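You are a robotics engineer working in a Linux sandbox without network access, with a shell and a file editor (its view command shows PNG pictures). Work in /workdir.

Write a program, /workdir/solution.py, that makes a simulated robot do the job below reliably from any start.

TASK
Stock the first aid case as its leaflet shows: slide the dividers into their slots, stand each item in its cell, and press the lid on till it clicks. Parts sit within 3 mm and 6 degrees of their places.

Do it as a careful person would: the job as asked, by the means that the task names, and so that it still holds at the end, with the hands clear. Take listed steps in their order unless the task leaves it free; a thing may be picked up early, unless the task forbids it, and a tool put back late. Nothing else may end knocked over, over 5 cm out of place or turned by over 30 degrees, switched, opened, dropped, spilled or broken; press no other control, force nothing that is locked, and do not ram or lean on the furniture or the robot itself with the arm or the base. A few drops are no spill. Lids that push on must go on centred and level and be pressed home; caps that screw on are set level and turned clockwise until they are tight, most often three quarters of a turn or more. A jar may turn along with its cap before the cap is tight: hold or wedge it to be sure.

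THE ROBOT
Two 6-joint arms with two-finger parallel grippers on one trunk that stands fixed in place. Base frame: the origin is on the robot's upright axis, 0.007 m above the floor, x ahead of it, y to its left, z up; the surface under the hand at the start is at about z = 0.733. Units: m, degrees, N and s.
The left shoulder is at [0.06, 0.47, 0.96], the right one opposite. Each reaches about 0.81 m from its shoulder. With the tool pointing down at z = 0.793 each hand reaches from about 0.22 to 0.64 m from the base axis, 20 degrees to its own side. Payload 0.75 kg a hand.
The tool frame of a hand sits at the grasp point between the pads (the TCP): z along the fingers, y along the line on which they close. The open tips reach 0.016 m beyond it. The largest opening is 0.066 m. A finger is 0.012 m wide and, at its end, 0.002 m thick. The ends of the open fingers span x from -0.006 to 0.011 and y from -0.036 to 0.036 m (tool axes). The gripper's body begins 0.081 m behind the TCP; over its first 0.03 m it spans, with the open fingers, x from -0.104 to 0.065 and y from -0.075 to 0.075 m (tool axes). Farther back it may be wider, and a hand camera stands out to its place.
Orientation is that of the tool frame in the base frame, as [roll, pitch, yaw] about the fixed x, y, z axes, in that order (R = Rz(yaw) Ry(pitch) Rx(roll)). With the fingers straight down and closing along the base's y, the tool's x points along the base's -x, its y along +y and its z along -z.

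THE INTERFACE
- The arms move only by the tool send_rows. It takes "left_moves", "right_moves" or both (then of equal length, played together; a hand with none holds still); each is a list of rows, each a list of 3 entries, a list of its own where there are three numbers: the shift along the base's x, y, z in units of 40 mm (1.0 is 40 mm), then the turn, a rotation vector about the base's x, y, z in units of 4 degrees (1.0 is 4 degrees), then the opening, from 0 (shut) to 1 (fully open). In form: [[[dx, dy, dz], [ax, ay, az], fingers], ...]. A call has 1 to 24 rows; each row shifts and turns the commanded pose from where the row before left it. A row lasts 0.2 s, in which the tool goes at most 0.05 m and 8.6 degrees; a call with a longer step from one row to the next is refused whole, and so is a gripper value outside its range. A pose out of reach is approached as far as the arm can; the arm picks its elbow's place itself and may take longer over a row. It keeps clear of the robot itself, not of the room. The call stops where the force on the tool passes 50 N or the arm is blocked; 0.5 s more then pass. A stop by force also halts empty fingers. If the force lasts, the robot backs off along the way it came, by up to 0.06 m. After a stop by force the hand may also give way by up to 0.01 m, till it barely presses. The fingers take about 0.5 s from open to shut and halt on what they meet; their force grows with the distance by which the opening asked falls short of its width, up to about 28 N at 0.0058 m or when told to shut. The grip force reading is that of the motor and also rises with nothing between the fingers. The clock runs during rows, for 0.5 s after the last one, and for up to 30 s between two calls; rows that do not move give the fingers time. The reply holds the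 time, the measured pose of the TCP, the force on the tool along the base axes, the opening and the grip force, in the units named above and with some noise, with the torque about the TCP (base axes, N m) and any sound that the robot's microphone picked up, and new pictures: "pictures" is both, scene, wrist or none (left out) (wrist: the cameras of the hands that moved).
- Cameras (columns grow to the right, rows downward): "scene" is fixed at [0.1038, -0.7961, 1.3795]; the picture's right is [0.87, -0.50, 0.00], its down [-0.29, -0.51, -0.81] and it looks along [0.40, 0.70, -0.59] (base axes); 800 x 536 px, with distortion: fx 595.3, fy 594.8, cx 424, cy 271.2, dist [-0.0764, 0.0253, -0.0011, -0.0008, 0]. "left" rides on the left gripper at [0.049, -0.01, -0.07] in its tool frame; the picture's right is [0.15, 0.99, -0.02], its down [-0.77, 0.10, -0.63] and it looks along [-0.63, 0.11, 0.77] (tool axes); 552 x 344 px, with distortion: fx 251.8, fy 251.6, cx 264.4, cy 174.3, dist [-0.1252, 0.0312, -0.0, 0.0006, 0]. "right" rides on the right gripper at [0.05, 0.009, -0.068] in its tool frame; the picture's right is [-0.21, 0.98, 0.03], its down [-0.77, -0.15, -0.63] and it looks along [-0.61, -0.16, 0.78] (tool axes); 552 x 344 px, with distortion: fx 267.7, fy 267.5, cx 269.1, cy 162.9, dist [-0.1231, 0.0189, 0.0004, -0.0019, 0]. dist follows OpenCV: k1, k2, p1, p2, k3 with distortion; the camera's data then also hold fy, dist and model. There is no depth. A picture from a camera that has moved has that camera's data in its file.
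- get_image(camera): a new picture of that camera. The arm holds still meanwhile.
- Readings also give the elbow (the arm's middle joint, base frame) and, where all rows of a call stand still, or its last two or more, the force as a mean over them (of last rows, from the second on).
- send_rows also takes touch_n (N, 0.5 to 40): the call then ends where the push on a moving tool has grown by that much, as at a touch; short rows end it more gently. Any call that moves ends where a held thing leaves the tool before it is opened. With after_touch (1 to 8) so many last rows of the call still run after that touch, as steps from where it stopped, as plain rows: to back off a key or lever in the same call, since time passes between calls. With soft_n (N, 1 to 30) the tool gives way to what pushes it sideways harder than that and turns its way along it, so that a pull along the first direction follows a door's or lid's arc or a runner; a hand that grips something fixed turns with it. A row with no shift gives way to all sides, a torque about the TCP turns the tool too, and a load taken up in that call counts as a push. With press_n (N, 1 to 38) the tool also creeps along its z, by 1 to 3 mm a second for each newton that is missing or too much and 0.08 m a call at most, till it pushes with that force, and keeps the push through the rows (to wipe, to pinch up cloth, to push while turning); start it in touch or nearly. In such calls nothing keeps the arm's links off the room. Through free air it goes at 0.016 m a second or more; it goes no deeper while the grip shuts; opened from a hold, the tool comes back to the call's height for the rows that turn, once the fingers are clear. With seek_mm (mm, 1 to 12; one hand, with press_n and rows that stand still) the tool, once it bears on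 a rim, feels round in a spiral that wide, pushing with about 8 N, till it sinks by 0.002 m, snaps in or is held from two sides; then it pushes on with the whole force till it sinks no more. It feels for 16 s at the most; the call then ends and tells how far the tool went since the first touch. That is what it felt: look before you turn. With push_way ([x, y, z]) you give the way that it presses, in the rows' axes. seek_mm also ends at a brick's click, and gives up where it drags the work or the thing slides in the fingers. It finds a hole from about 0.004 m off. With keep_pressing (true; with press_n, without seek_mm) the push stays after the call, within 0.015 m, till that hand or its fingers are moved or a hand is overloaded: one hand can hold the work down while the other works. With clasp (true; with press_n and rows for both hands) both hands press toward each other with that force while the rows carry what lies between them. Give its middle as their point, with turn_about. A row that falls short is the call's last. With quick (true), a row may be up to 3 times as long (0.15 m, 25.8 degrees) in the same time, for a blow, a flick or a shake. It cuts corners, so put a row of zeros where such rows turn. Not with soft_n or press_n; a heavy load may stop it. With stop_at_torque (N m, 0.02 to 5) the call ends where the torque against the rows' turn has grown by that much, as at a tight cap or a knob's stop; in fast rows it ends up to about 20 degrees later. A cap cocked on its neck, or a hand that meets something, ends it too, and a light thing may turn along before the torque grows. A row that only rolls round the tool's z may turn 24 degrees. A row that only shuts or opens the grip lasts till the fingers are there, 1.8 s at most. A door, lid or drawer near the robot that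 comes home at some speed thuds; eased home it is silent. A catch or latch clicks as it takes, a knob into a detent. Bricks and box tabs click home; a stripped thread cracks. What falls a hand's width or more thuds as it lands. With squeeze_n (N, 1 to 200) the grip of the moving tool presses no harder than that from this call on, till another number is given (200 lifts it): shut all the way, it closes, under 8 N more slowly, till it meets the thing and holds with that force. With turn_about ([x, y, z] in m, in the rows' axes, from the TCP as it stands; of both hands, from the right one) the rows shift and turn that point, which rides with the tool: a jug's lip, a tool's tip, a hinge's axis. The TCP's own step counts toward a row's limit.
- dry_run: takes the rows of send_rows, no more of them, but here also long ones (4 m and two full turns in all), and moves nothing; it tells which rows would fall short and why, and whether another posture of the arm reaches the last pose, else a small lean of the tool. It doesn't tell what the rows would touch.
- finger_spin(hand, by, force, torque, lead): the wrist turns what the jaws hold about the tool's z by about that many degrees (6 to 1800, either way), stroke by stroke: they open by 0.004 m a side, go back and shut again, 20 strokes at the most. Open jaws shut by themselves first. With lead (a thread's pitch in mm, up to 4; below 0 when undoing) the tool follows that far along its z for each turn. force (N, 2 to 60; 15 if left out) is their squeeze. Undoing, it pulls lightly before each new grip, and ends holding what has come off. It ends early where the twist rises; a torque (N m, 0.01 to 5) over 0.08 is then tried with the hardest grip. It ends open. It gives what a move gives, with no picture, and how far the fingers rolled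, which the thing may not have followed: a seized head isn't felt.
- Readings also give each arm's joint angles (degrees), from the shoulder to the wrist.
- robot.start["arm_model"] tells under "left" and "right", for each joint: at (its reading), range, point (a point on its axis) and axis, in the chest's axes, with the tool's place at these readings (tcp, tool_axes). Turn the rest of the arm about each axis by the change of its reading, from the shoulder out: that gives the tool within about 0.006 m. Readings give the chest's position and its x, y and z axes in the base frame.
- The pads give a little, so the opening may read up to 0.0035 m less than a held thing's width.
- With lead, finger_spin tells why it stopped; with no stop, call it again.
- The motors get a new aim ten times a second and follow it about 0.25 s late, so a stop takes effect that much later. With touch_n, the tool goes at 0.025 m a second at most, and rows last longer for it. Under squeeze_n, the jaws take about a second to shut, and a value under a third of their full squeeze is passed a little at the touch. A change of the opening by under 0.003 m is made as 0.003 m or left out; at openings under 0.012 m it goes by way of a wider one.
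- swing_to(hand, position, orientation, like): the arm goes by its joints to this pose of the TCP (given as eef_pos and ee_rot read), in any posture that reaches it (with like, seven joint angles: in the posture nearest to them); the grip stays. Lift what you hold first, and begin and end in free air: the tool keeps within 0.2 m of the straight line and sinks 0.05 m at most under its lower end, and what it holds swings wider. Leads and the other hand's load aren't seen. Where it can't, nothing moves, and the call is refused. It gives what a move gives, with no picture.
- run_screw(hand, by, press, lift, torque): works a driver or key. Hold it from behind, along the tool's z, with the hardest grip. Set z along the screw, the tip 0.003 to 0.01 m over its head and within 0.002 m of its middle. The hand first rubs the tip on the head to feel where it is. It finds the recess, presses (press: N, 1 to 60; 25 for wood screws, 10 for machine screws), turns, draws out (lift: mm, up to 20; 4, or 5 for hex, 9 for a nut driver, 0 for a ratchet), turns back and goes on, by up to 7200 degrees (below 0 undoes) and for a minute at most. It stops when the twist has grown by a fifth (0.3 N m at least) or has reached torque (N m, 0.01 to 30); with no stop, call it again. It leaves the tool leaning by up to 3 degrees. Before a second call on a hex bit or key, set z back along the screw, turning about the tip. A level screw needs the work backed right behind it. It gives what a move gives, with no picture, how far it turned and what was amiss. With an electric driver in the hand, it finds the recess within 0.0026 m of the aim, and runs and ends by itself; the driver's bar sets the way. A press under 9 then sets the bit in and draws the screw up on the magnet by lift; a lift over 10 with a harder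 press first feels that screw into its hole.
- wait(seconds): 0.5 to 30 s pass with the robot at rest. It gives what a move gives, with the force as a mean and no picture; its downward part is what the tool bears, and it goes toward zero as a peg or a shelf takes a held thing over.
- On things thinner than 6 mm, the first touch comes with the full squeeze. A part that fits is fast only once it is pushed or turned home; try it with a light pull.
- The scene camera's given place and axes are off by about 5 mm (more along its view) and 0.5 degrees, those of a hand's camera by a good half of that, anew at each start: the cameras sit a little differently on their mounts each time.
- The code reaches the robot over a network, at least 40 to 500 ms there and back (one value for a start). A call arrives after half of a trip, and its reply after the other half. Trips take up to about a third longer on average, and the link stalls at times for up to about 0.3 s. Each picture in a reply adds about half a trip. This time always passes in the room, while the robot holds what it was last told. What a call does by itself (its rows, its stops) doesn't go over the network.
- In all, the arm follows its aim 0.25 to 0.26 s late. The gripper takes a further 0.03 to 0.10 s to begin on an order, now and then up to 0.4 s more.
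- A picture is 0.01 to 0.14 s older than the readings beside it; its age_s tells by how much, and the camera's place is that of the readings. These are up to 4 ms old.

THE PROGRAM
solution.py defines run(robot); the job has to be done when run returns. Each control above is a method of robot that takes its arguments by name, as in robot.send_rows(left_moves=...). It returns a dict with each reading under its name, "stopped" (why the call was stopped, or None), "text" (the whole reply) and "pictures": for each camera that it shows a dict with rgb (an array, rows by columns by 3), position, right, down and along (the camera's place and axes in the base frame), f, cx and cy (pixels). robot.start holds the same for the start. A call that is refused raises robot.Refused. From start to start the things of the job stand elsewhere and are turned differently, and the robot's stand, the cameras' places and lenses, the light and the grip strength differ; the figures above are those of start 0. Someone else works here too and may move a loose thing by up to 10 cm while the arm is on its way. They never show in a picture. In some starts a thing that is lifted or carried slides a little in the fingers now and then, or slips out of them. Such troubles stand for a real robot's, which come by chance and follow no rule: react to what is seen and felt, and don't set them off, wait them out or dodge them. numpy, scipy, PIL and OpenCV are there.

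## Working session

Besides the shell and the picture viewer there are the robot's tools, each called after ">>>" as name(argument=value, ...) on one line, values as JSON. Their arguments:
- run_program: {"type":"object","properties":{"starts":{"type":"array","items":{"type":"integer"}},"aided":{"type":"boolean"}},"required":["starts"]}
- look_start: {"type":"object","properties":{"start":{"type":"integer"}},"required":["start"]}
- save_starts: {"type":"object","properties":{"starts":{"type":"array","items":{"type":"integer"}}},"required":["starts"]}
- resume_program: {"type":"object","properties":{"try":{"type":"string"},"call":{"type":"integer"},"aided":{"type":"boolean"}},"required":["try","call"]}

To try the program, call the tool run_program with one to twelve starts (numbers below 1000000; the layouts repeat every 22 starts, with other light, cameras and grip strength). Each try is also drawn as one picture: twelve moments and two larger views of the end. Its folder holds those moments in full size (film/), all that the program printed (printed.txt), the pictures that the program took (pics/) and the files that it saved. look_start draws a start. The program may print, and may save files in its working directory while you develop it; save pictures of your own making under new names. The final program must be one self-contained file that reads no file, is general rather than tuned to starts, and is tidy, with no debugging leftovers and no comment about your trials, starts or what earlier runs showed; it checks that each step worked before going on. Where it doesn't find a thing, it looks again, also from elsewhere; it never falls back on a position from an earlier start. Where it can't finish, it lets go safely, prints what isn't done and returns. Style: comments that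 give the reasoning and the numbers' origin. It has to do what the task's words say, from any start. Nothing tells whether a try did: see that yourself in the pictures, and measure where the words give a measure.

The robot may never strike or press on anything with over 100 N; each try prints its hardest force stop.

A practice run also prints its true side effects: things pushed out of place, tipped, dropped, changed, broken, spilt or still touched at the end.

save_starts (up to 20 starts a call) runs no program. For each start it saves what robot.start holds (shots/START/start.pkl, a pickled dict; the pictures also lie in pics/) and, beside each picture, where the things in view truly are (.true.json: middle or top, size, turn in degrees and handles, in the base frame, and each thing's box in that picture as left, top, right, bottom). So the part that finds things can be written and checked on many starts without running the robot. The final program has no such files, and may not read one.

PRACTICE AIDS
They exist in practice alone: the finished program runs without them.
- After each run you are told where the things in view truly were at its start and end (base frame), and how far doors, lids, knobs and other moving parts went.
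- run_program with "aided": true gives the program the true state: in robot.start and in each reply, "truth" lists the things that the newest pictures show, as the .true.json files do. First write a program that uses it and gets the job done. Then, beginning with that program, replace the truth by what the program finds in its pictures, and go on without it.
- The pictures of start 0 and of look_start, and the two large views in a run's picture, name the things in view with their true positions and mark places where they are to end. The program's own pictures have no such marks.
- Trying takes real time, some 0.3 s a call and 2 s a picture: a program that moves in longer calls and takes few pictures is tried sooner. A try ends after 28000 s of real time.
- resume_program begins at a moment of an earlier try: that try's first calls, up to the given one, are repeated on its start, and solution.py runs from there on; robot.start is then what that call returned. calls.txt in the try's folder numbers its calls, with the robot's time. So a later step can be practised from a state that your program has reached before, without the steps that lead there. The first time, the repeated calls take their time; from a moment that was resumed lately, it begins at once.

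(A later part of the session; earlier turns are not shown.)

```bash
cd /workdir && cat src/45_plan.py
```

```text
# ----------------------------------------------------------------------------
# Planning: what the hand would touch, how to hold a part, and where to put the case
# ----------------------------------------------------------------------------

class Terrain:
    """The heights of all that stands on the table. The hand comes from above, so that is enough."""

    CORNER, CELLS = np.array([0.0, -0.85]), (640, 1130)
    MARGINS = GRID * np.array([1, 2, 4, 8, 16])

    def __init__(self, ground, things):
        heights = np.full(self.CELLS, ground, np.float32)
        for window, tops in map(self.patch, things):
            heights[window] = np.maximum(heights[window], tops)
        self.bare, self.levels = heights <= np.float32(ground), []
        for growth in np.diff(self.MARGINS, prepend=0):
            disc = cv2.getStructuringElement(cv2.MORPH_ELLIPSE, (2 * round(growth / GRID) + 1,) * 2)
            heights = cv2.dilate(heights, disc) + np.float32(growth)
            self.levels.append(heights.ravel())

    @classmethod
    def cells(cls, points):
        return np.clip(((points[..., :2] - cls.CORNER) / GRID + 0.5).astype(int), 0, np.subtract(cls.CELLS, 1))

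    @classmethod
    @functools.lru_cache(maxsize=64)
    def patch(cls, thing):
        cells = cls.cells(carry(thing.frame, thing.corners))
        window = tuple(map(slice, cells.min(0), cells.max(0) + 1))
        places = np.moveaxis(np.mgrid[window], 0, -1) * GRID + cls.CORNER - thing.place[:2]
        rays = unit(np.dstack([places, np.full(places.shape[:2], -1000)]).reshape(-1, 3))
        eye = thing.place + 1000 * UP
        return window, (eye[2] - cast([thing], eye, rays)[0]).reshape(places.shape[:2])

    def distances(self):
        return (ndimage.distance_transform_edt(self.bare) - ndimage.distance_transform_edt(~self.bare)) * GRID

    def room(self, frames, points):
        """For each frame, how far these points of it are from all things, as seen from above."""
        cells = self.cells(points @ frames[:, :2, :3].swapaxes(1, 2) + frames[:, None, :2, 3])
        return self.distances[cells[..., 0], cells[..., 1]].min(1)

    def clearance(self, frames, points):
        """For each frame, the widest of the margins by which all these points of it stay clear."""
        frames = np.reshape(frames, (-1, 4, 4)).astype(np.float32)
        moved = (points.astype(np.float32) @ frames[:, :3, :3].swapaxes(1, 2) + frames[:, None, :3, 3]).reshape(-1, 3)
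        cells, near = self.cells(moved) @ [self.CELLS[1], 1], np.arange(len(moved))
        out = np.full(len(frames), self.MARGINS[-1])
        for heights, less in zip(self.levels[::-1], [*self.MARGINS[-2::-1], 0]):
            near = near[moved[near, 2] < heights[cells[near]]]
            out[near // len(points)] = less
        return out


def strain(arm, weight, tools):
    """How hard it is on the shoulder to hold this weight in each pose of the tool."""
    return weight * (np.maximum(arm.chain.lever(tools) - EASY_LEVER, 0) / 0.07) ** 2


def effort(arm, part, tools):
    """How awkward it is to hold the part in each pose of the tool; infinite out of reach.

    Upright holds are the surest, and what has been tried in vain is shunned.
    """
    lean, sideways = lean_of(tools), np.arcsin(np.clip(tools[..., 2, 1], -1, 1))
    out = np.full(lean.shape, np.inf)
    fair = (np.abs(lean) < 53 * DEG) & (np.abs(sideways) < 35 * DEG)
    if fair.any():
        tools = tools[fair]
        slack, roll = arm.chain.slack(tools), arm.chain.angles(tools)[:, 5]
        costs = np.exp(-np.abs(slack) / (6 * DEG)) + 0.3 * (roll / np.pi) ** 2 + strain(arm, part.weight, tools)
        for tried in arm.tried:
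            costs += 1.5 * np.exp(-np.sum(((tools - tried) / [0.4, 0.4, 0.4, 0.05]) ** 2, (1, 2)))
        out[fair] = np.where(slack > 0, costs, np.inf)
    return out + (lean / (40 * DEG)) ** 2 + (sideways / (20 * DEG)) ** 2


def grip_costs(arm, part, frame, terrain):
    """For each turn of the part at this pose and each grip, how awkward or cramped that is for the hand."""
    flat = np.ptp(carry(frame, part.corners)[:, 2]) < 10 * MM       # the fingers may then touch the ground
    tools = (raised(frame, 10 * MM * flat) @ part.turns)[:, None] @ part.grips
    costs = effort(arm, part, tools) + part.drawbacks / 2
    for opening in np.unique(part.openings):
        chosen = np.isfinite(costs) & (part.openings == opening)
        shut = part.widths[part.openings == opening].min() - part.kind.give
        with np.errstate(divide='ignore'):
            costs[chosen] += 2 * MM / terrain.clearance(tools[chosen], arm.skin(opening, shut))
    return costs


Move = collections.namedtuple('Move', 'cost arm thing origin grip width opening goal last')


def plan_move(arms, thing, goal, terrain, stops=()):
    """The first move on the thing's easiest way to the goal. It may be set down at stops to change the grip."""
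    frames = [thing.frame, goal, *stops]
    costs = np.array([[grip_costs(arm, thing, frame, terrain) for arm in arms] for frame in frames])
    least = costs.min(2)
    totals, nexts = csgraph.dijkstra(np.array([(row + least).min((1, 2)) for row in least]) + 3,
                                     indices=1, return_predecessors=True)
    after = max(nexts[0], 1)
    arm, grip = np.unravel_index((least[0] + least[after]).argmin(), least.shape[1:])
    origin, goal = (frames[end] @ thing.turns[costs[end, arm, :, grip].argmin()] for end in (0, after))
    return Move(totals[0], arms[arm], thing, origin, thing.grips[grip], thing.widths[grip],
                thing.openings[grip], goal, after == 1)


def free_places(table, trays, things, borders):
    """The roomiest level places, on the trays or between them."""
    rims, room = (Terrain(0, group).distances for group in (trays, things))
    places = np.moveaxis(np.indices(Terrain.CELLS), 0, -1) * GRID + Terrain.CORNER
    room = np.min([room, 1.5 * np.abs(rims), -1.5 * (places @ borders[:, :2].T + borders[:, 2]).max(2)], 0)
    room = np.minimum(room, 0.09) - 0.02 * places[..., 0]       # of equal ones, the nearest
    while room.max() > 0.04:
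        cell = np.unravel_index(room.argmax(), room.shape)
        yield np.r_[places[cell], table + TRAY_FLOOR * (rims[cell] < 0)]
        room[np.linalg.norm(places - places[cell], axis=2) < 0.12] = 0


def part_way(origin, goals, share):
    """Upright poses that lie by this share on the way from the origin to each goal."""
    yaws = yaw_of(origin) + share * wrap(np.arctan2(goals[..., 1, 0], goals[..., 0, 0]) - yaw_of(origin))
    out = origin + share * (goals - origin)
    out[..., :3, :3] = Rotation.from_rotvec(yaws[..., None] * UP).as_matrix()
    return out


FOOT = np.array([(x, y, 0) for x in np.linspace(-0.128, 0.128, 21) for y in np.linspace(-0.067, 0.067, 11)
                 if abs(x) > 0.127 or abs(y) > 0.066])      # points round the case's foot


def plan_station(case, tasks, terrain, borders):
    """Where to slide the case so that the tasks (arm, seated part) are easiest; None if it may stay.

    The shoulders are so far apart that the far slots are mostly out of the right arm's reach.
    """
    steps = np.arange(-0.24, 0.25, 0.012)
    frames = np.array([upright(*case.place, yaw_of(case.frame) + turn) for turn in np.arange(-30, 91, 6) * DEG])
    frames = frames[:, None].repeat(len(steps) ** 2, 1)
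    frames[..., :2, 3] += list(itertools.product(steps, steps))
    frames = frames.reshape(-1, 4, 4)

    def overhang(points):
        moved = points @ frames[:, :2, :3].swapaxes(1, 2) + frames[:, None, :2, 3]
        return (moved @ borders[:, :2].T + borders[:, 2]).max((1, 2))

    frames = frames[overhang(np.zeros((1, 3))) < -0.035]       # its weight stays well over the table
    frames = frames[terrain.room(frames, FOOT) > 8 * MM]
    for share in np.arange(0.2, 1, 0.2):                        # a slide can bend so far round a corner
        frames = frames[terrain.room(part_way(case.frame, frames, share), FOOT) > -25 * MM]
    costs = (12 * MM / terrain.room(frames, FOOT)) ** 2 + (np.maximum(overhang(FOOT), 0) / 0.05) ** 2
    costs += 2 * np.linalg.norm(frames[:, :3, 3] - case.place, axis=1)
    frames, costs = np.r_[[case.frame], frames], np.r_[-0.6, costs]     # a small gain isn't worth a move
    efforts = np.minimum([least_effort(frames, *task) for task in tasks], 20)
    costs += np.mean(efforts, 0) + np.max(efforts, 0)
    return frames[costs.argmin()] if costs.argmin() else None


def plan_slide(origin, goal, terrain):
    """Poses of the case, some 20 mm or 8 degrees apart, that lead to the goal along the middle of gaps."""
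    count = np.ceil(max(np.linalg.norm(step_to(origin, goal).reshape(2, 3), axis=1) / (0.02, 8 * DEG)))
    shifts = np.array([pose((x * MM, y * MM, 0)) for x in range(-14, 15, 2) for y in range(-14, 15, 2)])
    way = [origin]
    for left in np.arange(count, 1, -1):
        frames = shifts @ part_way(way[-1], goal, 1 / left)
        costs = np.exp(-terrain.room(frames, FOOT) / (6 * MM)) + np.sum((shifts[:, :3, 3] / 0.02) ** 2, 1)
        way.append(frames[costs.argmin()])
    return way[1:] + [goal]


def plan_haul(arms, case, way, terrain):
    """The move that takes the case along the whole way most easily."""
    costs = np.array([grip_costs(arm, case, case.frame, terrain)
                      + np.max([effort(arm, case, (frame @ case.turns)[:, None] @ case.grips) for frame in way], 0)
                      for arm in arms])
    arm, turn, grip = np.unravel_index(costs.argmin(), costs.shape)
    return Move(costs.min(), arms[arm], case, case.frame @ case.turns[turn], case.grips[grip], case.widths[grip],
                case.openings[grip], way[-1] @ case.turns[turn], True)


def least_effort(frames, arm, part):
    """For each of these poses of the case, the effort of the easiest grip on the seated part."""
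    tools = (part.frame @ part.turns[::len(part.turns) // 2, None] @ part.grips[part.plain]).reshape(-1, 4, 4)
    return effort(arm, part, frames[:, None] @ tools).min(1)
```

```bash
cd /workdir && cat src/60_job.py | head -420
```

```text
# ----------------------------------------------------------------------------
# The job
# ----------------------------------------------------------------------------

# By how much a held part may be off, about the fingers' ends, if it has stayed as gripped and if it hasn't.
UNMOVED = np.array([0.7, 0.4, 0.7, 0.6, 0.8, 0.8]) * spread(MM, DEG)
SLID = np.array([3, 0.4, 3, 2, 4, 1.5]) * spread(MM, DEG)
IN_SEAT = np.diag([3 * MM, 3 * MM, 0.7 * MM, 1 * DEG, 1 * DEG, 3 * DEG])


class Job(Bench):
    def __init__(self, robot):
        super().__init__(robot)
        self.tries = collections.Counter()      # for each seat
        self.stations = {}                      # where the case was left for each arm's stage of the work
        self.taken_from = None                  # the poses of part and tool at the last grip

    def bring_case(self):
        """Slides the case to where the next stage is easy: the dividers, or the items and the lid."""
        seats = [seat for seat in self.empty_seats if seat.kind is DIVIDER] or self.empty_seats
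        tasks = [(self.left if seat.kind in ITEMS else self.right, seat) for seat in seats]
        last = self.stations.get(seats[0].kind is DIVIDER)
        if last is not None and np.abs(carry(last, FOOT) - carry(self.case.frame, FOOT)).max() < 0.02:
            return
        # A touch on their tray topples the dividers, so it is given a wider berth.
        berth = self.trays[0].at(pose((0, 7 * MM * (seats[0].kind is DIVIDER), 0)) @ self.trays[0].frame)
        outside = [thing for thing in self.loose if self.case.distance([thing.place])[0] > 0.01]
        obstacles = Terrain(0, [*self.trays, berth, *self.leaflet, *outside])
        for _ in range(5):
            station = plan_station(self.case, tasks, obstacles, self.borders)
            way = [] if station is None else plan_slide(self.case.frame, station, obstacles)
            if way: note('station', brief(station), 'room', obstacles.room(np.array([self.case.frame, *way]), FOOT) / MM)  #DEV
            terrain = self.terrain(without=self.case)
            while way and np.isinf((move := plan_haul(self.free_arms, self.case, way, terrain)).cost):
                del way[-2:]
            if not way:
                break
            self.slide_case(move, way)
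            self.find_case()
            note('   now', brief(self.case.frame))  #DEV
        self.stations[seats[0].kind is DIVIDER] = self.case.frame

    def slide_case(self, move, way):
        """The case twists in the fingers and the arm trails, so each leg starts from a new sighting."""
        arm, grip = move.arm, inverse(self.case.frame) @ move.origin @ move.grip
        note('slide', arm.side, brief(self.case.frame), brief(way[-1]), 'grip', grip[:3, 3] / MM, 'cost %.1f' % move.cost)  #DEV
        arm.opening = move.opening
        self.travel(arm, raised(self.case.frame @ grip, 0.05), pictures='wrist', squeeze_n=CASE.squeeze)
        seen = self.sight_case(arm.view())
        if seen is None:
            return
        tool = seen @ grip
        arm.move(raised(tool, 0.025), pace=0.012)
        if arm.feel(tool):
            arm.grip(CASE.squeeze)
            note('   gap', arm.gap)  #DEV
            for goal in way + way[-1:]:
                tool = goal @ inverse(raised(self.case.frame, goal[2, 3] - self.tracker.table)) @ tool
                if arm.gap < 2 * MM or not arm.chain.reaches(tool):
                    break
                moved = arm.move(tool, pace=0.008, free=False, stride=5 * MM, pictures='wrist')
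                self.tracker.doubt(4 * MM, 3 * DEG, arm.tool @ inverse(grip))
                if self.sight_case(arm.view()) is None or not moved or arm.miss(tool).max() > 0.015:
                    break
                grip = inverse(self.case.frame) @ arm.tool
                note('   leg', mmdeg(step_to(goal, self.case.frame))[[0, 1, 5]], mmdeg(step_to(tool, arm.tool)))  #DEV
            arm.relax()
            arm.release()
        self.tracker.doubt(0.01, 5 * DEG)
        arm.move(raised(arm.tool, 0.045), pace=0.015)

    def choose(self, seat):
        """The next move that brings the handiest part of its kind toward the seat."""
        goal = self.case.frame @ seat.frame
        moves = [plan_move(self.arms, thing, goal, self.terrain(thing))
                 for thing in self.loose if thing.kind is seat.kind]
        if not moves:
            raise Stuck(f'the {seat.name} is not to be found')
        move = min(moves, key=lambda move: move.cost)
        if move.cost > 13:      # more than two easy moves would cost
            others = [*self.hiders(move.thing), *self.leaflet]
            places = itertools.islice(free_places(self.tracker.table, self.trays, others, self.borders), 8)
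            stops = [upright(*place, yaw * DEG) @ rest
                     for place in places for yaw in range(0, 360, 45) for rest in move.thing.rests]
            room = Terrain(0, others).room(np.reshape(stops, (-1, 4, 4)), skin_of(move.thing.solids, 10 * MM))
            move = plan_move(self.arms, move.thing, goal, self.terrain(move.thing), np.array(stops)[room > 8 * MM])
        if np.isinf(move.cost):
            self.loose.remove(move.thing)
            raise Mishap(f'no grip takes the {seat.name} to its place')
        return move

    def sight_loose(self, thing, view):
        fit = best_fit(thing, [view], self.hiders(), NUDGED)
        show('before', fit)  #DEV
        note('   shift', mmdeg(step_to(thing.frame, fit.thing.frame)))  #DEV
        if not fit.confirmed:
            raise Mishap(f'the {thing.name} is not where it was')
        return fit.thing

    def take(self, move):
        """Picks the part up, after a look at it past the fingers and another from just above it."""
        arm, thing = move.arm, move.thing
        grip, tool = inverse(thing.frame) @ move.origin @ move.grip, move.origin @ move.grip
        note('take', thing.name, arm.side, brief(move.origin), 'cost %.1f' % (move.cost - 3), 'tip', carry(move.grip, TIP) / MM, 'axis', move.grip[:3, 2] * 100)  #DEV
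        rise = carry(thing.frame, thing.corners)[:, 2].max() - carry(tool, TIP)[2] + 8 * MM
        arm.opening = OPEN
        aside = np.sign(arm.mount[1, 3]) * (OPEN - move.opening) / 2
        terrain, skin = self.terrain(), arm.skin(OPEN)
        peeks = [raised(tool @ pose((30 * MM, aside, -back * MM)), up * MM)
                 for up in range(0, 100, 10) for back in (60, 90)]
        peek = next((peek for peek in peeks if terrain.clearance(peek, skin)[0] > 0.01), peeks[-1])
        self.travel(arm, peek, pictures='wrist', squeeze_n=CASE.squeeze)
        self.loose.remove(thing)
        thing = self.sight_loose(thing, arm.view())
        tool, arm.opening = thing.frame @ grip, move.opening
        arm.move(raised(tool, max(rise + 16 * MM, arm.tool[2, 3] - tool[2, 3])), pace=0.02)
        arm.move(raised(tool, rise), pace=0.012, pictures='wrist')
        tool = self.sight_loose(thing, arm.view()).frame @ grip
        arm.settle(raised(tool, rise), 2 * MM, 4 * MM)
        if not arm.feel(tool):
            raise Mishap(f'the fingers met something at the {thing.name}')
        arm.settle(tool, 2 * MM)
        # A divider that is snatched or lifted briskly jolts its tray, and the others fall.
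        delicate = thing.kind is DIVIDER
        for squeeze in [5] * delicate + [thing.squeeze]:
            arm.grip(squeeze)
        note('   gap %.1f' % (arm.gap / MM), arm.reply[arm.side + '_gripper_force'])  #DEV
        if not 0.4 * move.width < arm.gap < move.width + 6 * MM:
            raise Mishap(f'the fingers missed the {thing.name}')
        self.taken_from, arm.clamp = (tool @ inverse(move.grip), tool), arm.gap
        arm.held = thing.kind.squeezed.at(pose((inverse(arm.tool) @ tool)[:3, 3] * [1, 0, 1]) @ inverse(move.grip))
        arm.bear(thing.weight)
        if delicate:
            arm.move(raised(arm.tool, 0.014), pace=0.004, stride=2 * MM)
        arm.move(raised(tool, 0.04), pace=0.012, free=thing.kind is not LID)
        if thing.kind is LID:
            arm.draw_in()

    def sight_held(self, view):
        """Measures how the part sits in the fingers, where it may have slid down or swung.

        One view leaves some doubt, so a greater change is believed only if it fits clearly better.
        """
        arm, axes, hiders = view.arm, view.tool[:3, :3], self.hiders()
        if arm.held.soft:       # its dent varies more than its place does
            return
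        guess = arm.held.at(view.tool @ arm.held.frame)
        freedom = linalg.block_diag(axes, axes)
        freedom[:3, 3:] = np.cross(axes.T, guess.place - carry(view.tool, TIP)).T
        fits = [(Fit(guess, [view], hiders, freedom * UNMOVED, (4, 3, 2)), 0.1 * (guess.kind in ITEMS)),
                (best_fit(guess, [view], hiders, freedom * SLID), 0)]
        if fits[1][0].support < 0.6:
            frames = [raised(guess.frame, -drop * MM) for drop in (8, 16, 24, 32)]
            frames += [view.tool @ pose(TIP + (0, 0, z * MM), (0, turn * DEG, 0)) @ pose(-TIP) @ arm.held.frame
                       for turn in range(-30, 31, 10) for z in (0, 8)]
            fits += [(best_fit(guess.at(frame), [view], hiders, 1.5 * freedom * SLID), -0.1) for frame in frames]
        fit = max(fits, key=lambda entry: entry[0].merit + entry[1])[0]
        show('held', fit)  #DEV
        note('   in hand', mmdeg(step_to(np.eye(4), inverse(guess.frame) @ fit.thing.frame)))  #DEV
        if fit.confirmed:
            arm.held = arm.held.at(inverse(view.tool) @ fit.thing.frame)

    def vantage(self, arm, tool):
        """A pose near this one, turned alike, from which much of the case shows past the hand and its load."""
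        steps = np.linspace(-1, 1, 7) * (0.09 + arm.held.size[1] * 0.6)
        shifts = np.array(list(itertools.product(steps, steps, (0.012, 0.05))))
        tools = np.array([pose(shift) @ tool for shift in shifts])
        usable = (arm.chain.slack(tools) > 0) & (self.terrain().clearance(tools, arm.skin(arm.gap)) > 0.01)
        costs = np.sum((shifts / 0.15) ** 2, 1) + strain(arm, 2 * arm.held.weight, tools)
        view, best = copy.copy(arm.last_view), (np.inf, raised(tool, 0.012))
        view.gap = arm.gap
        for cost, tool in sorted(zip(costs[usable], tools[usable]), key=lambda entry: entry[0]):
            if cost + 0.2 < best[0]:
                view.refresh(tool)
                outline = Outline(view, self.case, [*self.hiders(self.case), arm.held.sign.at(tool @ arm.held.frame)])
                best = min(best, (cost + 150 / (outline.count + 1), tool), key=lambda entry: entry[0])
        return best[1]

    def hover(self, arm, seat, target):
        """Brings the held part to the target over its seat, and returns the case's pose as seen from there."""
        for number in range(4):
            self.travel(arm, self.vantage(arm, self.case.frame @ target @ inverse(arm.held.frame)), pictures='wrist')
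            self.sight_held(arm.view())
            case = self.sight_case(arm.last_view)
            if case is None and number % 2 == 0:        # the other hand has a free view
                self.find_case()
                self.bring_case()
                continue
            case = self.case.frame if case is None else case
            if not self.has_room(arm, raised(case @ seat @ inverse(arm.held.frame), 8 * MM)):
                break
            self.travel(arm, case @ target @ inverse(arm.held.frame), pace=0.02, pictures='wrist')
            if (case := self.sight_both(arm.view(), case)) is not None:
                return case
        raise Mishap(f'the {arm.held.name} cannot be put in as it is held')

    def sight_both(self, view, case):
        """Refines the case's pose by what little shows of it; None if it or the held part has shifted."""
        arm, before = view.arm, view.arm.held
        self.sight_held(view)
        part = arm.held.sign.at(view.tool @ arm.held.frame)
        fit = best_fit(CASE.at(case), [view], [*self.tracker.contents(case), part], 0.3 * JOLTED)
        show('near', fit)  #DEV
        compare(part, fit.thing.frame)  #DEV
        if np.linalg.norm(arm.held.middle - before.middle) > 4 * MM or fit.support < 0.35 and fit.count > 60:
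            note('SHIFTED')  #DEV
            arm.held = before
            return None
        return fit.thing.frame if fit.support > 0.5 and fit.count > 40 else case

    def slide_in(self, arm, seat):
        """A divider has 0.6 mm of play lengthwise and no lead-in, which is less than the arm errs.

        So it goes in by one corner, is drawn against that end of the slot, and is then set level.
        """
        def tilted(end, angle, inward, upward):
            corner = np.array([0, end * DIVIDER.size[1] / 2, 0])
            shift = np.array([0, end * (0.65 - inward), RIM - FLOOR + upward]) * MM
            return seat @ pose(corner + shift, (-end * angle * DEG, 0, 0)) @ pose(-corner)

        def ease(end):
            """The corner on the camera's side goes first, unless the other is easier to reach."""
            slack = arm.chain.slack(self.case.frame @ tilted(end, 8, 0, 0) @ inverse(arm.held.frame))
            return min(slack, 0), end * arm.held.frame[0, 1]

        def sunk():
            return RIM * MM - carry(inverse(case) @ arm.tool @ arm.held.frame, DIVIDER.corners)[:, 2].min()

        for inward in (2.7, 4, 1.5, 2.7, 5):
            end = max((1, -1), key=ease)
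            case = self.hover(arm, seat, tilted(end, 8, inward, 9))
            tools = [case @ tilted(end, *step) @ inverse(arm.held.frame) for step in (
                (8, inward, 4), (8, inward, -9), (7, inward - 4, -12), (0, inward - 4.5, -16), (0, 0, -31))]
            arm.move(tools[0], pace=0.01)
            arm.settle(tools[0], 1.5 * MM, 4 * MM)
            arm.move(tools[1], pace=0.006, free=False)
            note('   corner %.1f' % (sunk() / MM), mmdeg(step_to(tools[1], arm.tool)))  #DEV
            if sunk() > 3 * MM:
                arm.move(*tools[2:4], pace=0.004, free=False)
                note('   half %.1f' % (sunk() / MM), mmdeg(step_to(tools[3], arm.tool)))  #DEV
                if sunk() > 9 * MM:
                    arm.move(tools[4], pace=0.008, free=False)
                    note('   down %.1f' % (sunk() / MM), mmdeg(step_to(tools[4], arm.tool)))  #DEV
                    return
            arm.move(raised(arm.tool, sunk() + 15 * MM), pace=0.008, free=False)
        raise Mishap('the divider does not go into its slot')

    def stand_in(self, arm, seat):
        """Lowers the item in stages from above its neighbours, with a last look when it is in its cell.

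        It is taken right to the floor, as a bottle that falls by only 2 mm rocks out of place.
        """
        for _ in range(3):
            case = self.hover(arm, seat, raised(seat, 80 * MM))
            tool = case @ seat @ inverse(arm.held.frame)
            arm.move(raised(tool, 76 * MM), pace=0.012)
            stages = (54, 'none'), (35, 'none'), (15, 'wrist')
            if all(arm.feel(raised(tool, height * MM), pictures=pictures) for height, pictures in stages):
                if (case := self.sight_both(arm.view(), case)) is not None:
                    down = raised(case @ seat @ inverse(arm.held.frame), -2 * MM)
                    arm.feel(down, pace=0.006)
                    arm.settle(down, 1.1 * MM, 3 * MM, free=False)
                    if arm.miss(down)[1] < 9 * MM:
                        return
            arm.move(raised(tool, 90 * MM), pace=0.012, free=False)
        raise Mishap(f'the {arm.held.name} does not go into its cell')

    def put_on(self, arm, seat):
        """The lid fits as closely, so it is hooked over one corner, drawn against it and set level.

        That corner goes down by half of the 9 mm from the rim to the flange, lest it catch outside the flange.
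        """
        def tilted(share, outward, upward):
            corner, shift = np.array([0.128, 0.067, 0]), np.array([outward, outward, upward]) * MM
            return seat @ pose(corner + shift, share * DEG * np.array([-3, 1.6, 0])) @ pose(-corner)

        arm.heard = ''
        for outward, height in ((2.2, 4), (3.5, 4), (1.2, 2), (2.2, 5.5)):
            case = self.hover(arm, seat, raised(seat, 62 * MM))
            high, round_items, over, hooked, *rest = (case @ tilted(*step) @ inverse(arm.held.frame) for step in (
                (0, 0, 57), (0, 0, 34), (1, outward, 14), (1, outward, height),
                (1, -2, height - 1), (0, -1.5, -1), (0, 0, -4)))
            arm.move(high, pace=0.012)
            if arm.feel(round_items) and arm.feel(over):
                arm.settle(over, 1.5 * MM, 2 * MM)
                arm.feel(hooked, pace=0.005)
                arm.settle(hooked, 1.5 * MM, 2.5 * MM, free=False)
                for tool in rest:
                    note('   lid', mmdeg(step_to(np.eye(4), inverse(case @ seat) @ arm.tool @ arm.held.frame)), arm.force)  #DEV
                    arm.feel(tool, pace=0.005)
                note('   lid', mmdeg(step_to(np.eye(4), inverse(case @ seat) @ arm.tool @ arm.held.frame)), arm.force)  #DEV
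                if np.all(arm.miss(rest[-1]) < (6 * MM, 11 * MM)):      # its edge is past the rim
                    arm.press((12, 22, 29, 34, 38, 41, 44), until=lambda: arm.clicked)
            if arm.clicked:
                return
            note('LID FAILED')  #DEV
            arm.move(high, pace=0.008, free=False)
        raise Mishap('the lid does not click home')

    def set_down(self, arm, frame):
        """Puts the held part down at this pose on the table."""
        note('SET DOWN', brief(frame))  #DEV
        tool = frame @ inverse(arm.held.frame)
        self.travel(arm, raised(tool, 0.04))
        for height in (0.015, -0.001):
            arm.feel(raised(tool, height), pace=0.006)
        self.loose.append(self.let_go(arm).at(frame))

    @staticmethod
    def let_go(arm):
        part = arm.held
        arm.release()
        arm.move(raised(arm.tool, 0.04), pace=0.01)
        return part

    def inspect(self, arm, seats, distance):
        """Checks that the parts sit well, by more views where in doubt. Those that don't are loose again."""
        views, fits = [], {}
        place = carry(self.case.frame, np.mean([seat.middle for seat in seats], 0))
        for view in self.looks(arm, place, distance, ((25, 30, -30), (15, -45, 15), (35, 0, 30))):
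            if (case := self.sight_case(view)) is None:
                self.find_case()
                continue
            view.refresh(inverse(case) @ view.tool)
            views.append(view)
            for seat in seats:
                others = [CASE.at(np.eye(4)), *(part for other, part in self.seated.items() if other is not seat)]
                fits[seat] = best_fit(self.seated[seat], views, others, IN_SEAT)
                show('after', fits[seat])  #DEV
                note('   SEAT', seat.name, mmdeg(np.r_[fits[seat].thing.middle - seat.middle, step_to(self.seated[seat].frame, fits[seat].thing.frame)[3:]]), 's%.2f c%.2f' % (fits[seat].support, fits[seat].colouring))  #DEV
                compare(fits[seat].thing.at(case @ fits[seat].thing.frame), case)  #DEV
            seats = [seat for seat in seats if not self.sits_well(fits[seat], seat)]
            if not seats:
                return
        for seat in filter(fits.get, seats):
            if fits[seat].confirmed or fits[seat].quality < 0.2:
                note('UNSEATED', seat.name)  #DEV
                del self.seated[seat]
            if fits[seat].confirmed:
                self.loose.append(fits[seat].thing.at(self.case.frame @ fits[seat].thing.frame))

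    def sits_well(self, fit, seat):
        """The task allows 3 mm and 6 degrees. One view errs by up to 1.5 mm, three by half of that."""
        allowed = min(2.1 + 0.15 * self.tries[seat], 3) - 0.3 * (3 - len(fit.views))
        frame = fit.thing.frame
        turn = wrap(yaw_of(frame), np.pi) if len(seat.turns) == 2 else 0
        return (fit.confirmed and np.linalg.norm(fit.thing.middle - seat.middle) < allowed * MM
                and np.hypot(tilt_of(frame), turn) < 5 * DEG)

    def stock(self, seat):
        """Moves one part to the seat or toward it."""
        self.free_hands()
        self.search(self.at_work[0].tool[:3, 3])
        self.unseen = []
        self.bring_case()
        if seat.kind is LID:
            self.inspect(self.left, [other for other in self.seated if other.kind in ITEMS], 0.28)
            if self.empty_seats != [seat]:
                return
        move = self.choose(seat)
        target = inverse(self.case.frame) @ move.goal
        move.arm.tried += [move.origin @ move.grip, move.goal @ move.grip]
        self.take(move)
        if move.last:
            {DIVIDER: self.slide_in, LID: self.put_on}.get(seat.kind, self.stand_in)(move.arm, target)
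            self.seated[seat] = self.let_go(move.arm).at(target)
            if seat.kind is not LID:
                self.inspect(move.arm, [seat], 0.2)
        else:
            self.set_down(move.arm, move.goal)

    def put_back(self, arm):
        """Where it was taken. If it has swung too far for that, the hand goes back as it came."""
        frame, tool = self.taken_from
        if not self.has_room(arm, raised(frame, 8 * MM) @ inverse(arm.held.frame)):
            feet = [carry(stand, arm.held.corners)[:, 2].min() for stand in (frame, tool @ arm.held.frame)]
            frame = raised(tool, max(0, feet[0] - feet[1])) @ arm.held.frame
        self.set_down(arm, frame)

    def free_hands(self):
        """Puts back what a hand holds, and lifts the fingers clear."""
        for arm in self.arms:
            if arm.held:
                self.put_back(arm)
            elif arm.tool[2, 3] < self.tracker.table + 0.11:
                self.let_go(arm)

    def work(self):
        if self.seats: self.survey = bool  #DEV
        if not any(attempt(self.survey) for _ in range(3)):
            raise Stuck('the things on the table cannot be made out')
        while self.empty_seats:
            checkpoint(self)  #DEV
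            seat = self.empty_seats[0]
            self.tries[seat] += 1
            if self.tries[seat] > 10:
                raise Stuck(f'the {seat.name} would not go into its place')
            if self.tries[seat] == 1:
                self.left.tried, self.right.tried = [], []
            if self.tries[seat] % 3 == 0:       # another place for the case may help
                self.stations.clear()
            attempt(self.stock, seat)


def attempt(step, *arguments):
    """Whether the step gets through without a mishap."""
    try:
        step(*arguments)
    except Mishap as mishap:
        note('MISHAP', mishap)  #DEV
        print(f'Trying again, as {mishap}.')
        return False
    return True


def run(robot):
    job = Job(robot)
    job = restore(job, robot)  #DEV
```

```bash
cd /workdir && sed -n 420,440p src/60_job.py; cat src/50_bench.py
```

```text
    job = restore(job, robot)  #DEV
    try:
        job.work()
        print('The case is stocked and its lid has clicked home.')
    except Stuck as trouble:
        left = ', '.join(seat.name for seat in job.empty_seats) or 'everything'
        print(f'Not done, as {trouble}. Still to be put in place: {left}.')
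        with contextlib.suppress(Stuck):
            job.free_hands()
    for arm in list(job.at_work):
        with contextlib.suppress(Stuck):
            job.park(arm)


# ----------------------------------------------------------------------------
# What is known of the table, and the looking that it takes
# ----------------------------------------------------------------------------

# Ways to look at a place: slant from the vertical, bearing from the shoulder's, and roll (degrees).
SIGHTS = np.array(list(itertools.product(range(5, 66, 10), range(-75, 76, 15), range(-60, 61, 15))))
ALL_ROUND = [(20, 0, 0), (45, -40, 40), (30, -30, -50), (45, 40, -40), (30, 30, 50)]
FROM_ABOVE = [(5, 0, 0), (25, -45, 15), (25, 45, -15)]
NUDGED = np.diag([4 * MM, 4 * MM, 2 * MM, 0.5 * DEG, 0.5 * DEG, 3 * DEG])
SHIFTED = np.diag([4 * MM, 4 * MM, 3 * MM, 0, 0, 5 * DEG])
TUMBLED = np.diag([5 * MM, 5 * MM, 6 * MM, 10 * DEG, 10 * DEG, 6 * DEG])


class Bench:
    def __init__(self, robot):
        self.left, self.right = self.arms = [Arm(robot, side) for side in ('left', 'right')]
        self.tracker = CaseTracker(self.arms)
        self.unseen = [UNSEEN.at(self.case.frame)]
        self.trays, self.leaflet = [], []
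        self.seats = []         # all parts as they are to sit in the case, in the order of the work
        self.seated = self.tracker.seated
        self.loose = []         # parts that have been found and aren't in their seats
        self.borders = None     # of the part of the table that is known to be there
        self.at_work = list(self.arms)

    @property
    def case(self):
        return self.tracker.case

    @property
    def empty_seats(self):
        return [seat for seat in self.seats if seat not in self.seated]

    @property
    def missing(self):
        return (collections.Counter(seat.kind for seat in self.empty_seats)
                - collections.Counter(thing.kind for thing in self.loose))

    @property
    def free_arms(self):
        return [arm for arm in self.arms if not arm.held]

    def hiders(self, without=None):
        things = self.case, *self.tracker.contents(self.case.frame), *self.loose
        return [thing for thing in things if thing is not without]

    def terrain(self, without=None):
        return Terrain(self.tracker.table, [DECK, *self.hiders(without), *self.trays, *self.leaflet, *self.unseen])

    def park(self, arm):
        up = arm.chain.within_reach(raised(arm.tool, max(0, self.tracker.table + 0.2 - arm.tool[2, 3])))
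        arm.cross(up, arm.home)
        self.at_work.remove(arm)

    def has_room(self, arm, tool):
        return arm.chain.reaches(tool) and self.terrain().clearance(tool, arm.skin(arm.gap, load=False))[0] > 0

    def travel(self, arm, goal, **options):
        """Goes up, across at the least height that clears everything, and down. One arm works at a time."""
        for other in set(self.at_work) - {arm}:
            self.park(other)
        self.at_work = [arm]
        terrain, skin = self.terrain(), arm.skin(max(arm.gap, arm.opening))
        slip = 0.015 if arm.held else 0         # with the margin, as far as a load can slide down in the fingers
        for height in max(arm.tool[2, 3], goal[2, 3]) + np.arange(0, 0.2, 0.015):
            ends = [arm.chain.within_reach(raised(end, height - end[2, 3])) for end in (arm.tool, goal)]
            if terrain.clearance(raised(arm.chain.line(*ends, 0.012), -slip), skin).min() > 0.02:
                break
        corners = [corner for corner, end in zip(ends, (arm.tool, goal)) if corner[2, 3] > end[2, 3] + MM]
        arm.cross(*corners, goal, **options)

    def look(self, arm, place, distance, sight):
        """A view of the place, taken as nearly in the given way as the arm can."""
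        axis = unit(TIP / 2 - arm.mount[:3, 3])         # the line of sight between the fingers
        plumb = pose(turn=unit(np.cross(UP, DOWN @ axis)) * np.arccos(axis[2]))[:3, :3] @ DOWN
        bearing = np.arctan2(*(place - arm.chain.shoulder)[1::-1])
        slant, turn, roll = SIGHTS.T * DEG
        tools = np.tile(np.eye(4), (5, len(SIGHTS), 1, 1))
        tools[..., :3, :3] = Rotation.from_euler('ZYZ', np.c_[bearing + turn, -slant, roll]).as_matrix() @ plumb
        stretches = np.array([[1], [1.15], [1.3], [1.55], [1.9]])
        aims = arm.mount[:3, 3] + axis * stretches * distance
        tools[..., :3, 3] = place - np.einsum('knij,kj->kni', tools[..., :3, :3], aims)
        costs = np.sum(((SIGHTS - sight) / [20, 45, 45]) ** 2, 1) + ((stretches - 1) / 0.3) ** 2
        fair = arm.chain.slack(tools) > 2 * DEG
        tools = tools[fair][np.argsort(costs[fair])]
        terrain, skin = self.terrain(), arm.skin(OPEN)
        for tool in tools:
            if terrain.clearance(tool, skin)[0] > 0.02:
                arm.opening = OPEN
                self.travel(arm, tool, pictures='wrist')
                return arm.view()
        return None

    def looks(self, arm, place, distance, sights):
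        return (view for sight in sights if (view := self.look(arm, place, distance, sight)))

    def sight_case(self, view, wide=False):
        """The case's pose as this view has it, or None. A `wide` search needs all of it in view."""
        held = view.arm.held
        others = self.loose + ([held.sign.at(view.tool @ held.frame)] if held else [])
        fit = self.tracker.match(view, self.case.frame, others, 0.005 if wide else 0.06)
        if wide:
            if fit.support < 0.66:
                fit = max([fit, *self.tracker.search(view, 0.33, others)], key=lambda fit: fit.quality)
            found = fit.support > 0.58 and fit.count > 100
        else:
            self.tracker.doubt(2 * MM, 1 * DEG)
            found = fit.support > 0.5 and np.linalg.norm(fit.thing.place - self.case.place) < 16 * MM
        show('case', fit)  #DEV
        if found and fit.count > 50 and self.tracker.absorb(view, fit):
            return Fit(self.case, [view], fit.others, NUDGED, (4, 3, 2)).thing.frame
        note('CASE NOT SEEN')  #DEV
        return None

    def find_case(self):
        for arm in sorted(self.free_arms, key=lambda arm: arm not in self.at_work):
            for view in self.looks(arm, self.case.middle, 0.3, FROM_ABOVE):
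                before = self.case.place
                if self.sight_case(view, wide=True) is not None and np.linalg.norm(self.case.place - before) < 0.015:
                    return
        raise Mishap('the case is not to be seen')

    def calibrate(self, arm):
        """Finds the camera's mount and white, and the joints' zeros, in views of the case all round."""
        views, whites = [], []
        mounted = False
        for sight in ALL_ROUND[:1] + ALL_ROUND * 2:
            view = self.look(arm, self.case.middle, 0.26 if views else 0.36, sight)
            mounted = mounted or view and arm.find_mount([view])
            if view and mounted and self.sight_case(view, wide=True) is not None:
                views.append(view)
                rgb = covered(view, self.case)['white'] * arm.white
                rgb = rgb[rgb.max(1) < 248]
                rgb = rgb[rgb.sum(1) >= np.median(rgb.sum(1))]
                whites.append(np.median(rgb / rgb.mean(1, keepdims=True), 0))
                arm.white = np.median(whites, 0)
                self.unseen = [UNSEEN.at(self.case.frame)]
                if len(views) > len(ALL_ROUND):
                    for view in views:
                        view.refresh()
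                    return views
        raise Mishap(f'the case is not to be seen from the {arm.side} hand')

    def spot(self, thing, views):
        """The best fit of a big thing that stands on the table, within 15 cm and 40 degrees of its pose."""
        yaws = yaw_of(thing.frame) + np.arange(-40, 41, 2) * DEG
        guesses = Scan(views, thing.place, 0.33).candidates(thing.at(pose(self.tracker.table * UP)), yaws, 24)
        fit = max((Fit(guess, views, [self.case], ON_TABLE, (12, 8, 4, 3)) for guess in (thing, *guesses)),
                  key=lambda fit: fit.support)
        show(thing.name, fit)  #DEV
        return fit

    def measure_tray(self, tray, views):
        """The trays come in various sizes, so each side is shifted to where the views confirm it best."""
        frame = raised(tray.frame, self.tracker.table - tray.place[2])
        sides = np.transpose(span(tray.size[:2] / MM))
        for side in np.eye(4).reshape(4, 2, 2):
            sides = max((sides + by * side for by in range(-24, 25, 3)), key=lambda sides: Fit(
                make_tray(*sides).at(frame), views, self.loose, 0.02 * ON_TABLE, (3,)).support)
        tray = make_tray(*sides).at(frame)
        show('tray', Fit(tray, views, self.loose, 0.02 * ON_TABLE, (3,))); note('   sides', sides.ravel())  #DEV
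        return tray

    def read_leaflet(self, views):
        """The parts at their seats, once two views of the drawing agree on them."""
        guess, readings = LEAFLET.at(self.case.frame @ pose((0, 0.2, 0))), []
        for sight in ((55, 0, 0), (55, -30, 0), (45, 30, 0)):
            views += self.looks(self.right, guess.place + 0.05 * UP, 0.3, [sight])
            fit = self.spot(guess, views)
            if fit.support > 0.7:
                break
        self.leaflet = [fit.thing]
        for arm in self.right, self.left:
            sights = (55, 0, 0), (45, arm.sign * 30, 0), (35, 0, 15), (55, -arm.sign * 30, 0)
            for view in self.looks(arm, (fit.thing.frame @ PANEL)[:3, 3], 0.2, sights):
                close = Fit(fit.thing, [view], (), np.diag(spread(3 * MM, 0.5 * DEG)), (6, 3, 2))
                show('panel', close)  #DEV
                if close.support > 0.6 and (seats := read_drawing(view, close.thing)):
                    readings.append([seat.name for seat in seats])
                    if readings[-1] in readings[:-1]:
                        return seats
        raise Mishap('the leaflet cannot be read')

    def recognise(self, parts, views, place, fallen=False):
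        """Adds such missing parts as the views show round the place to the loose ones."""
        scan, fits = Scan(views, place, 0.26), []
        for part in filter(self.missing.get, parts):
            # What has fallen may lie on any face, also in the case or on top of it.
            rests = [raised(rest, height * MM) for rest in part.rests for height in (0, 18, RIM)]
            for rest in rests if fallen else rests[:1]:
                yaws = np.arange(0, 360 if tilt_of(rest) else 180 if len(part.turns) == 2 else 1, 5) * DEG
                resting = part.at(raised(rest, self.tracker.table + TRAY_FLOOR))
                for guess in scan.candidates(resting, yaws, self.missing[part] + 4):
                    fits.append(best_fit(guess, views, self.hiders(), TUMBLED if fallen else SHIFTED))
        for fit in sorted(fits, key=lambda fit: -fit.quality):
            inner = fit.thing.inner_points
            if self.missing[fit.thing.kind] and all(np.mean(other.distance(inner) < MM) < 0.2 for other in self.hiders()):
                fit = Fit(fit.thing, views, self.hiders(), SHIFTED, (3, 2))
                show(fit.thing.name, fit, save=False)  #DEV
                if fit.confirmed and (fallen or fit.support > 0.5):
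                    self.loose.append(fit.thing)
        show_all(views, self.loose)  #DEV

    def survey(self):
        """Finds the case, the leaflet behind it, and the trays with the parts to its right and left."""
        self.trays, self.leaflet, self.loose = [], [], []
        for arm in list(self.at_work):
            self.park(arm)
        self.calibrate(self.left)
        self.seats = self.read_leaflet(self.calibrate(self.right)) + [LID.at(LID_SEAT)]
        for arm, parts in ((self.right, [DIVIDER, LID]), (self.left, ITEMS)):
            tray = TRAYS[arm.side].at(self.case.frame @ pose((-arm.sign * 0.31, -0.05, 0)))
            views = list(self.looks(arm, tray.place, 0.38, FROM_ABOVE[:1]))
            tray = self.spot(tray, views).thing
            views += self.looks(arm, carry(tray.frame, [0, -tray.size[1] / 5, 0]), 0.3, FROM_ABOVE)
            self.recognise(parts, views, tray.place)
            self.trays.append(self.measure_tray(self.spot(tray, views).thing, views))
        note('missing', [part.name for part in self.missing.elements()])  #DEV
        # The trays stand on the table, so all that lies between them is table too.
        corners = np.concatenate([carry(thing.frame, thing.corners) for thing in (*self.trays, self.case)])
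        self.borders = ConvexHull(corners[:, :2]).equations

    def search(self, near):
        """Looks for the missing parts: first near the place, then on the trays, then farther out."""
        places = [near, *(tray.place for tray in self.trays), self.case.place]
        places += [place + (x, y, 0) for place in places[:3] for x, y in ((0, 0.15), (0, -0.15))]
        for place in places:
            if not self.missing:
                return
            note('SEARCH', [part.name for part in self.missing.elements()], place / MM)  #DEV
            place = np.r_[place[:2], self.tracker.table]
            arm = min(self.free_arms, key=lambda arm: np.linalg.norm(place - arm.chain.shoulder))
            views = list(self.looks(arm, place, 0.3, FROM_ABOVE))
            # Whatever moved one part may have moved its neighbours and their tray.
            for thing in [thing for thing in self.loose if np.linalg.norm(thing.place - place) < 0.2]:
                fit = best_fit(thing, views, self.hiders(thing), NUDGED)
                if fit.count > 40:
                    self.loose.remove(thing)
                    self.loose += [fit.thing] * bool(fit.confirmed)
            for k, tray in enumerate(self.trays):
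                if np.linalg.norm(tray.place - place) < 0.2 and (fit := self.spot(tray, views)).support > 0.55:
                    self.trays[k] = fit.thing
            for fallen in False, True:
                self.recognise(self.missing, views, place, fallen)
```

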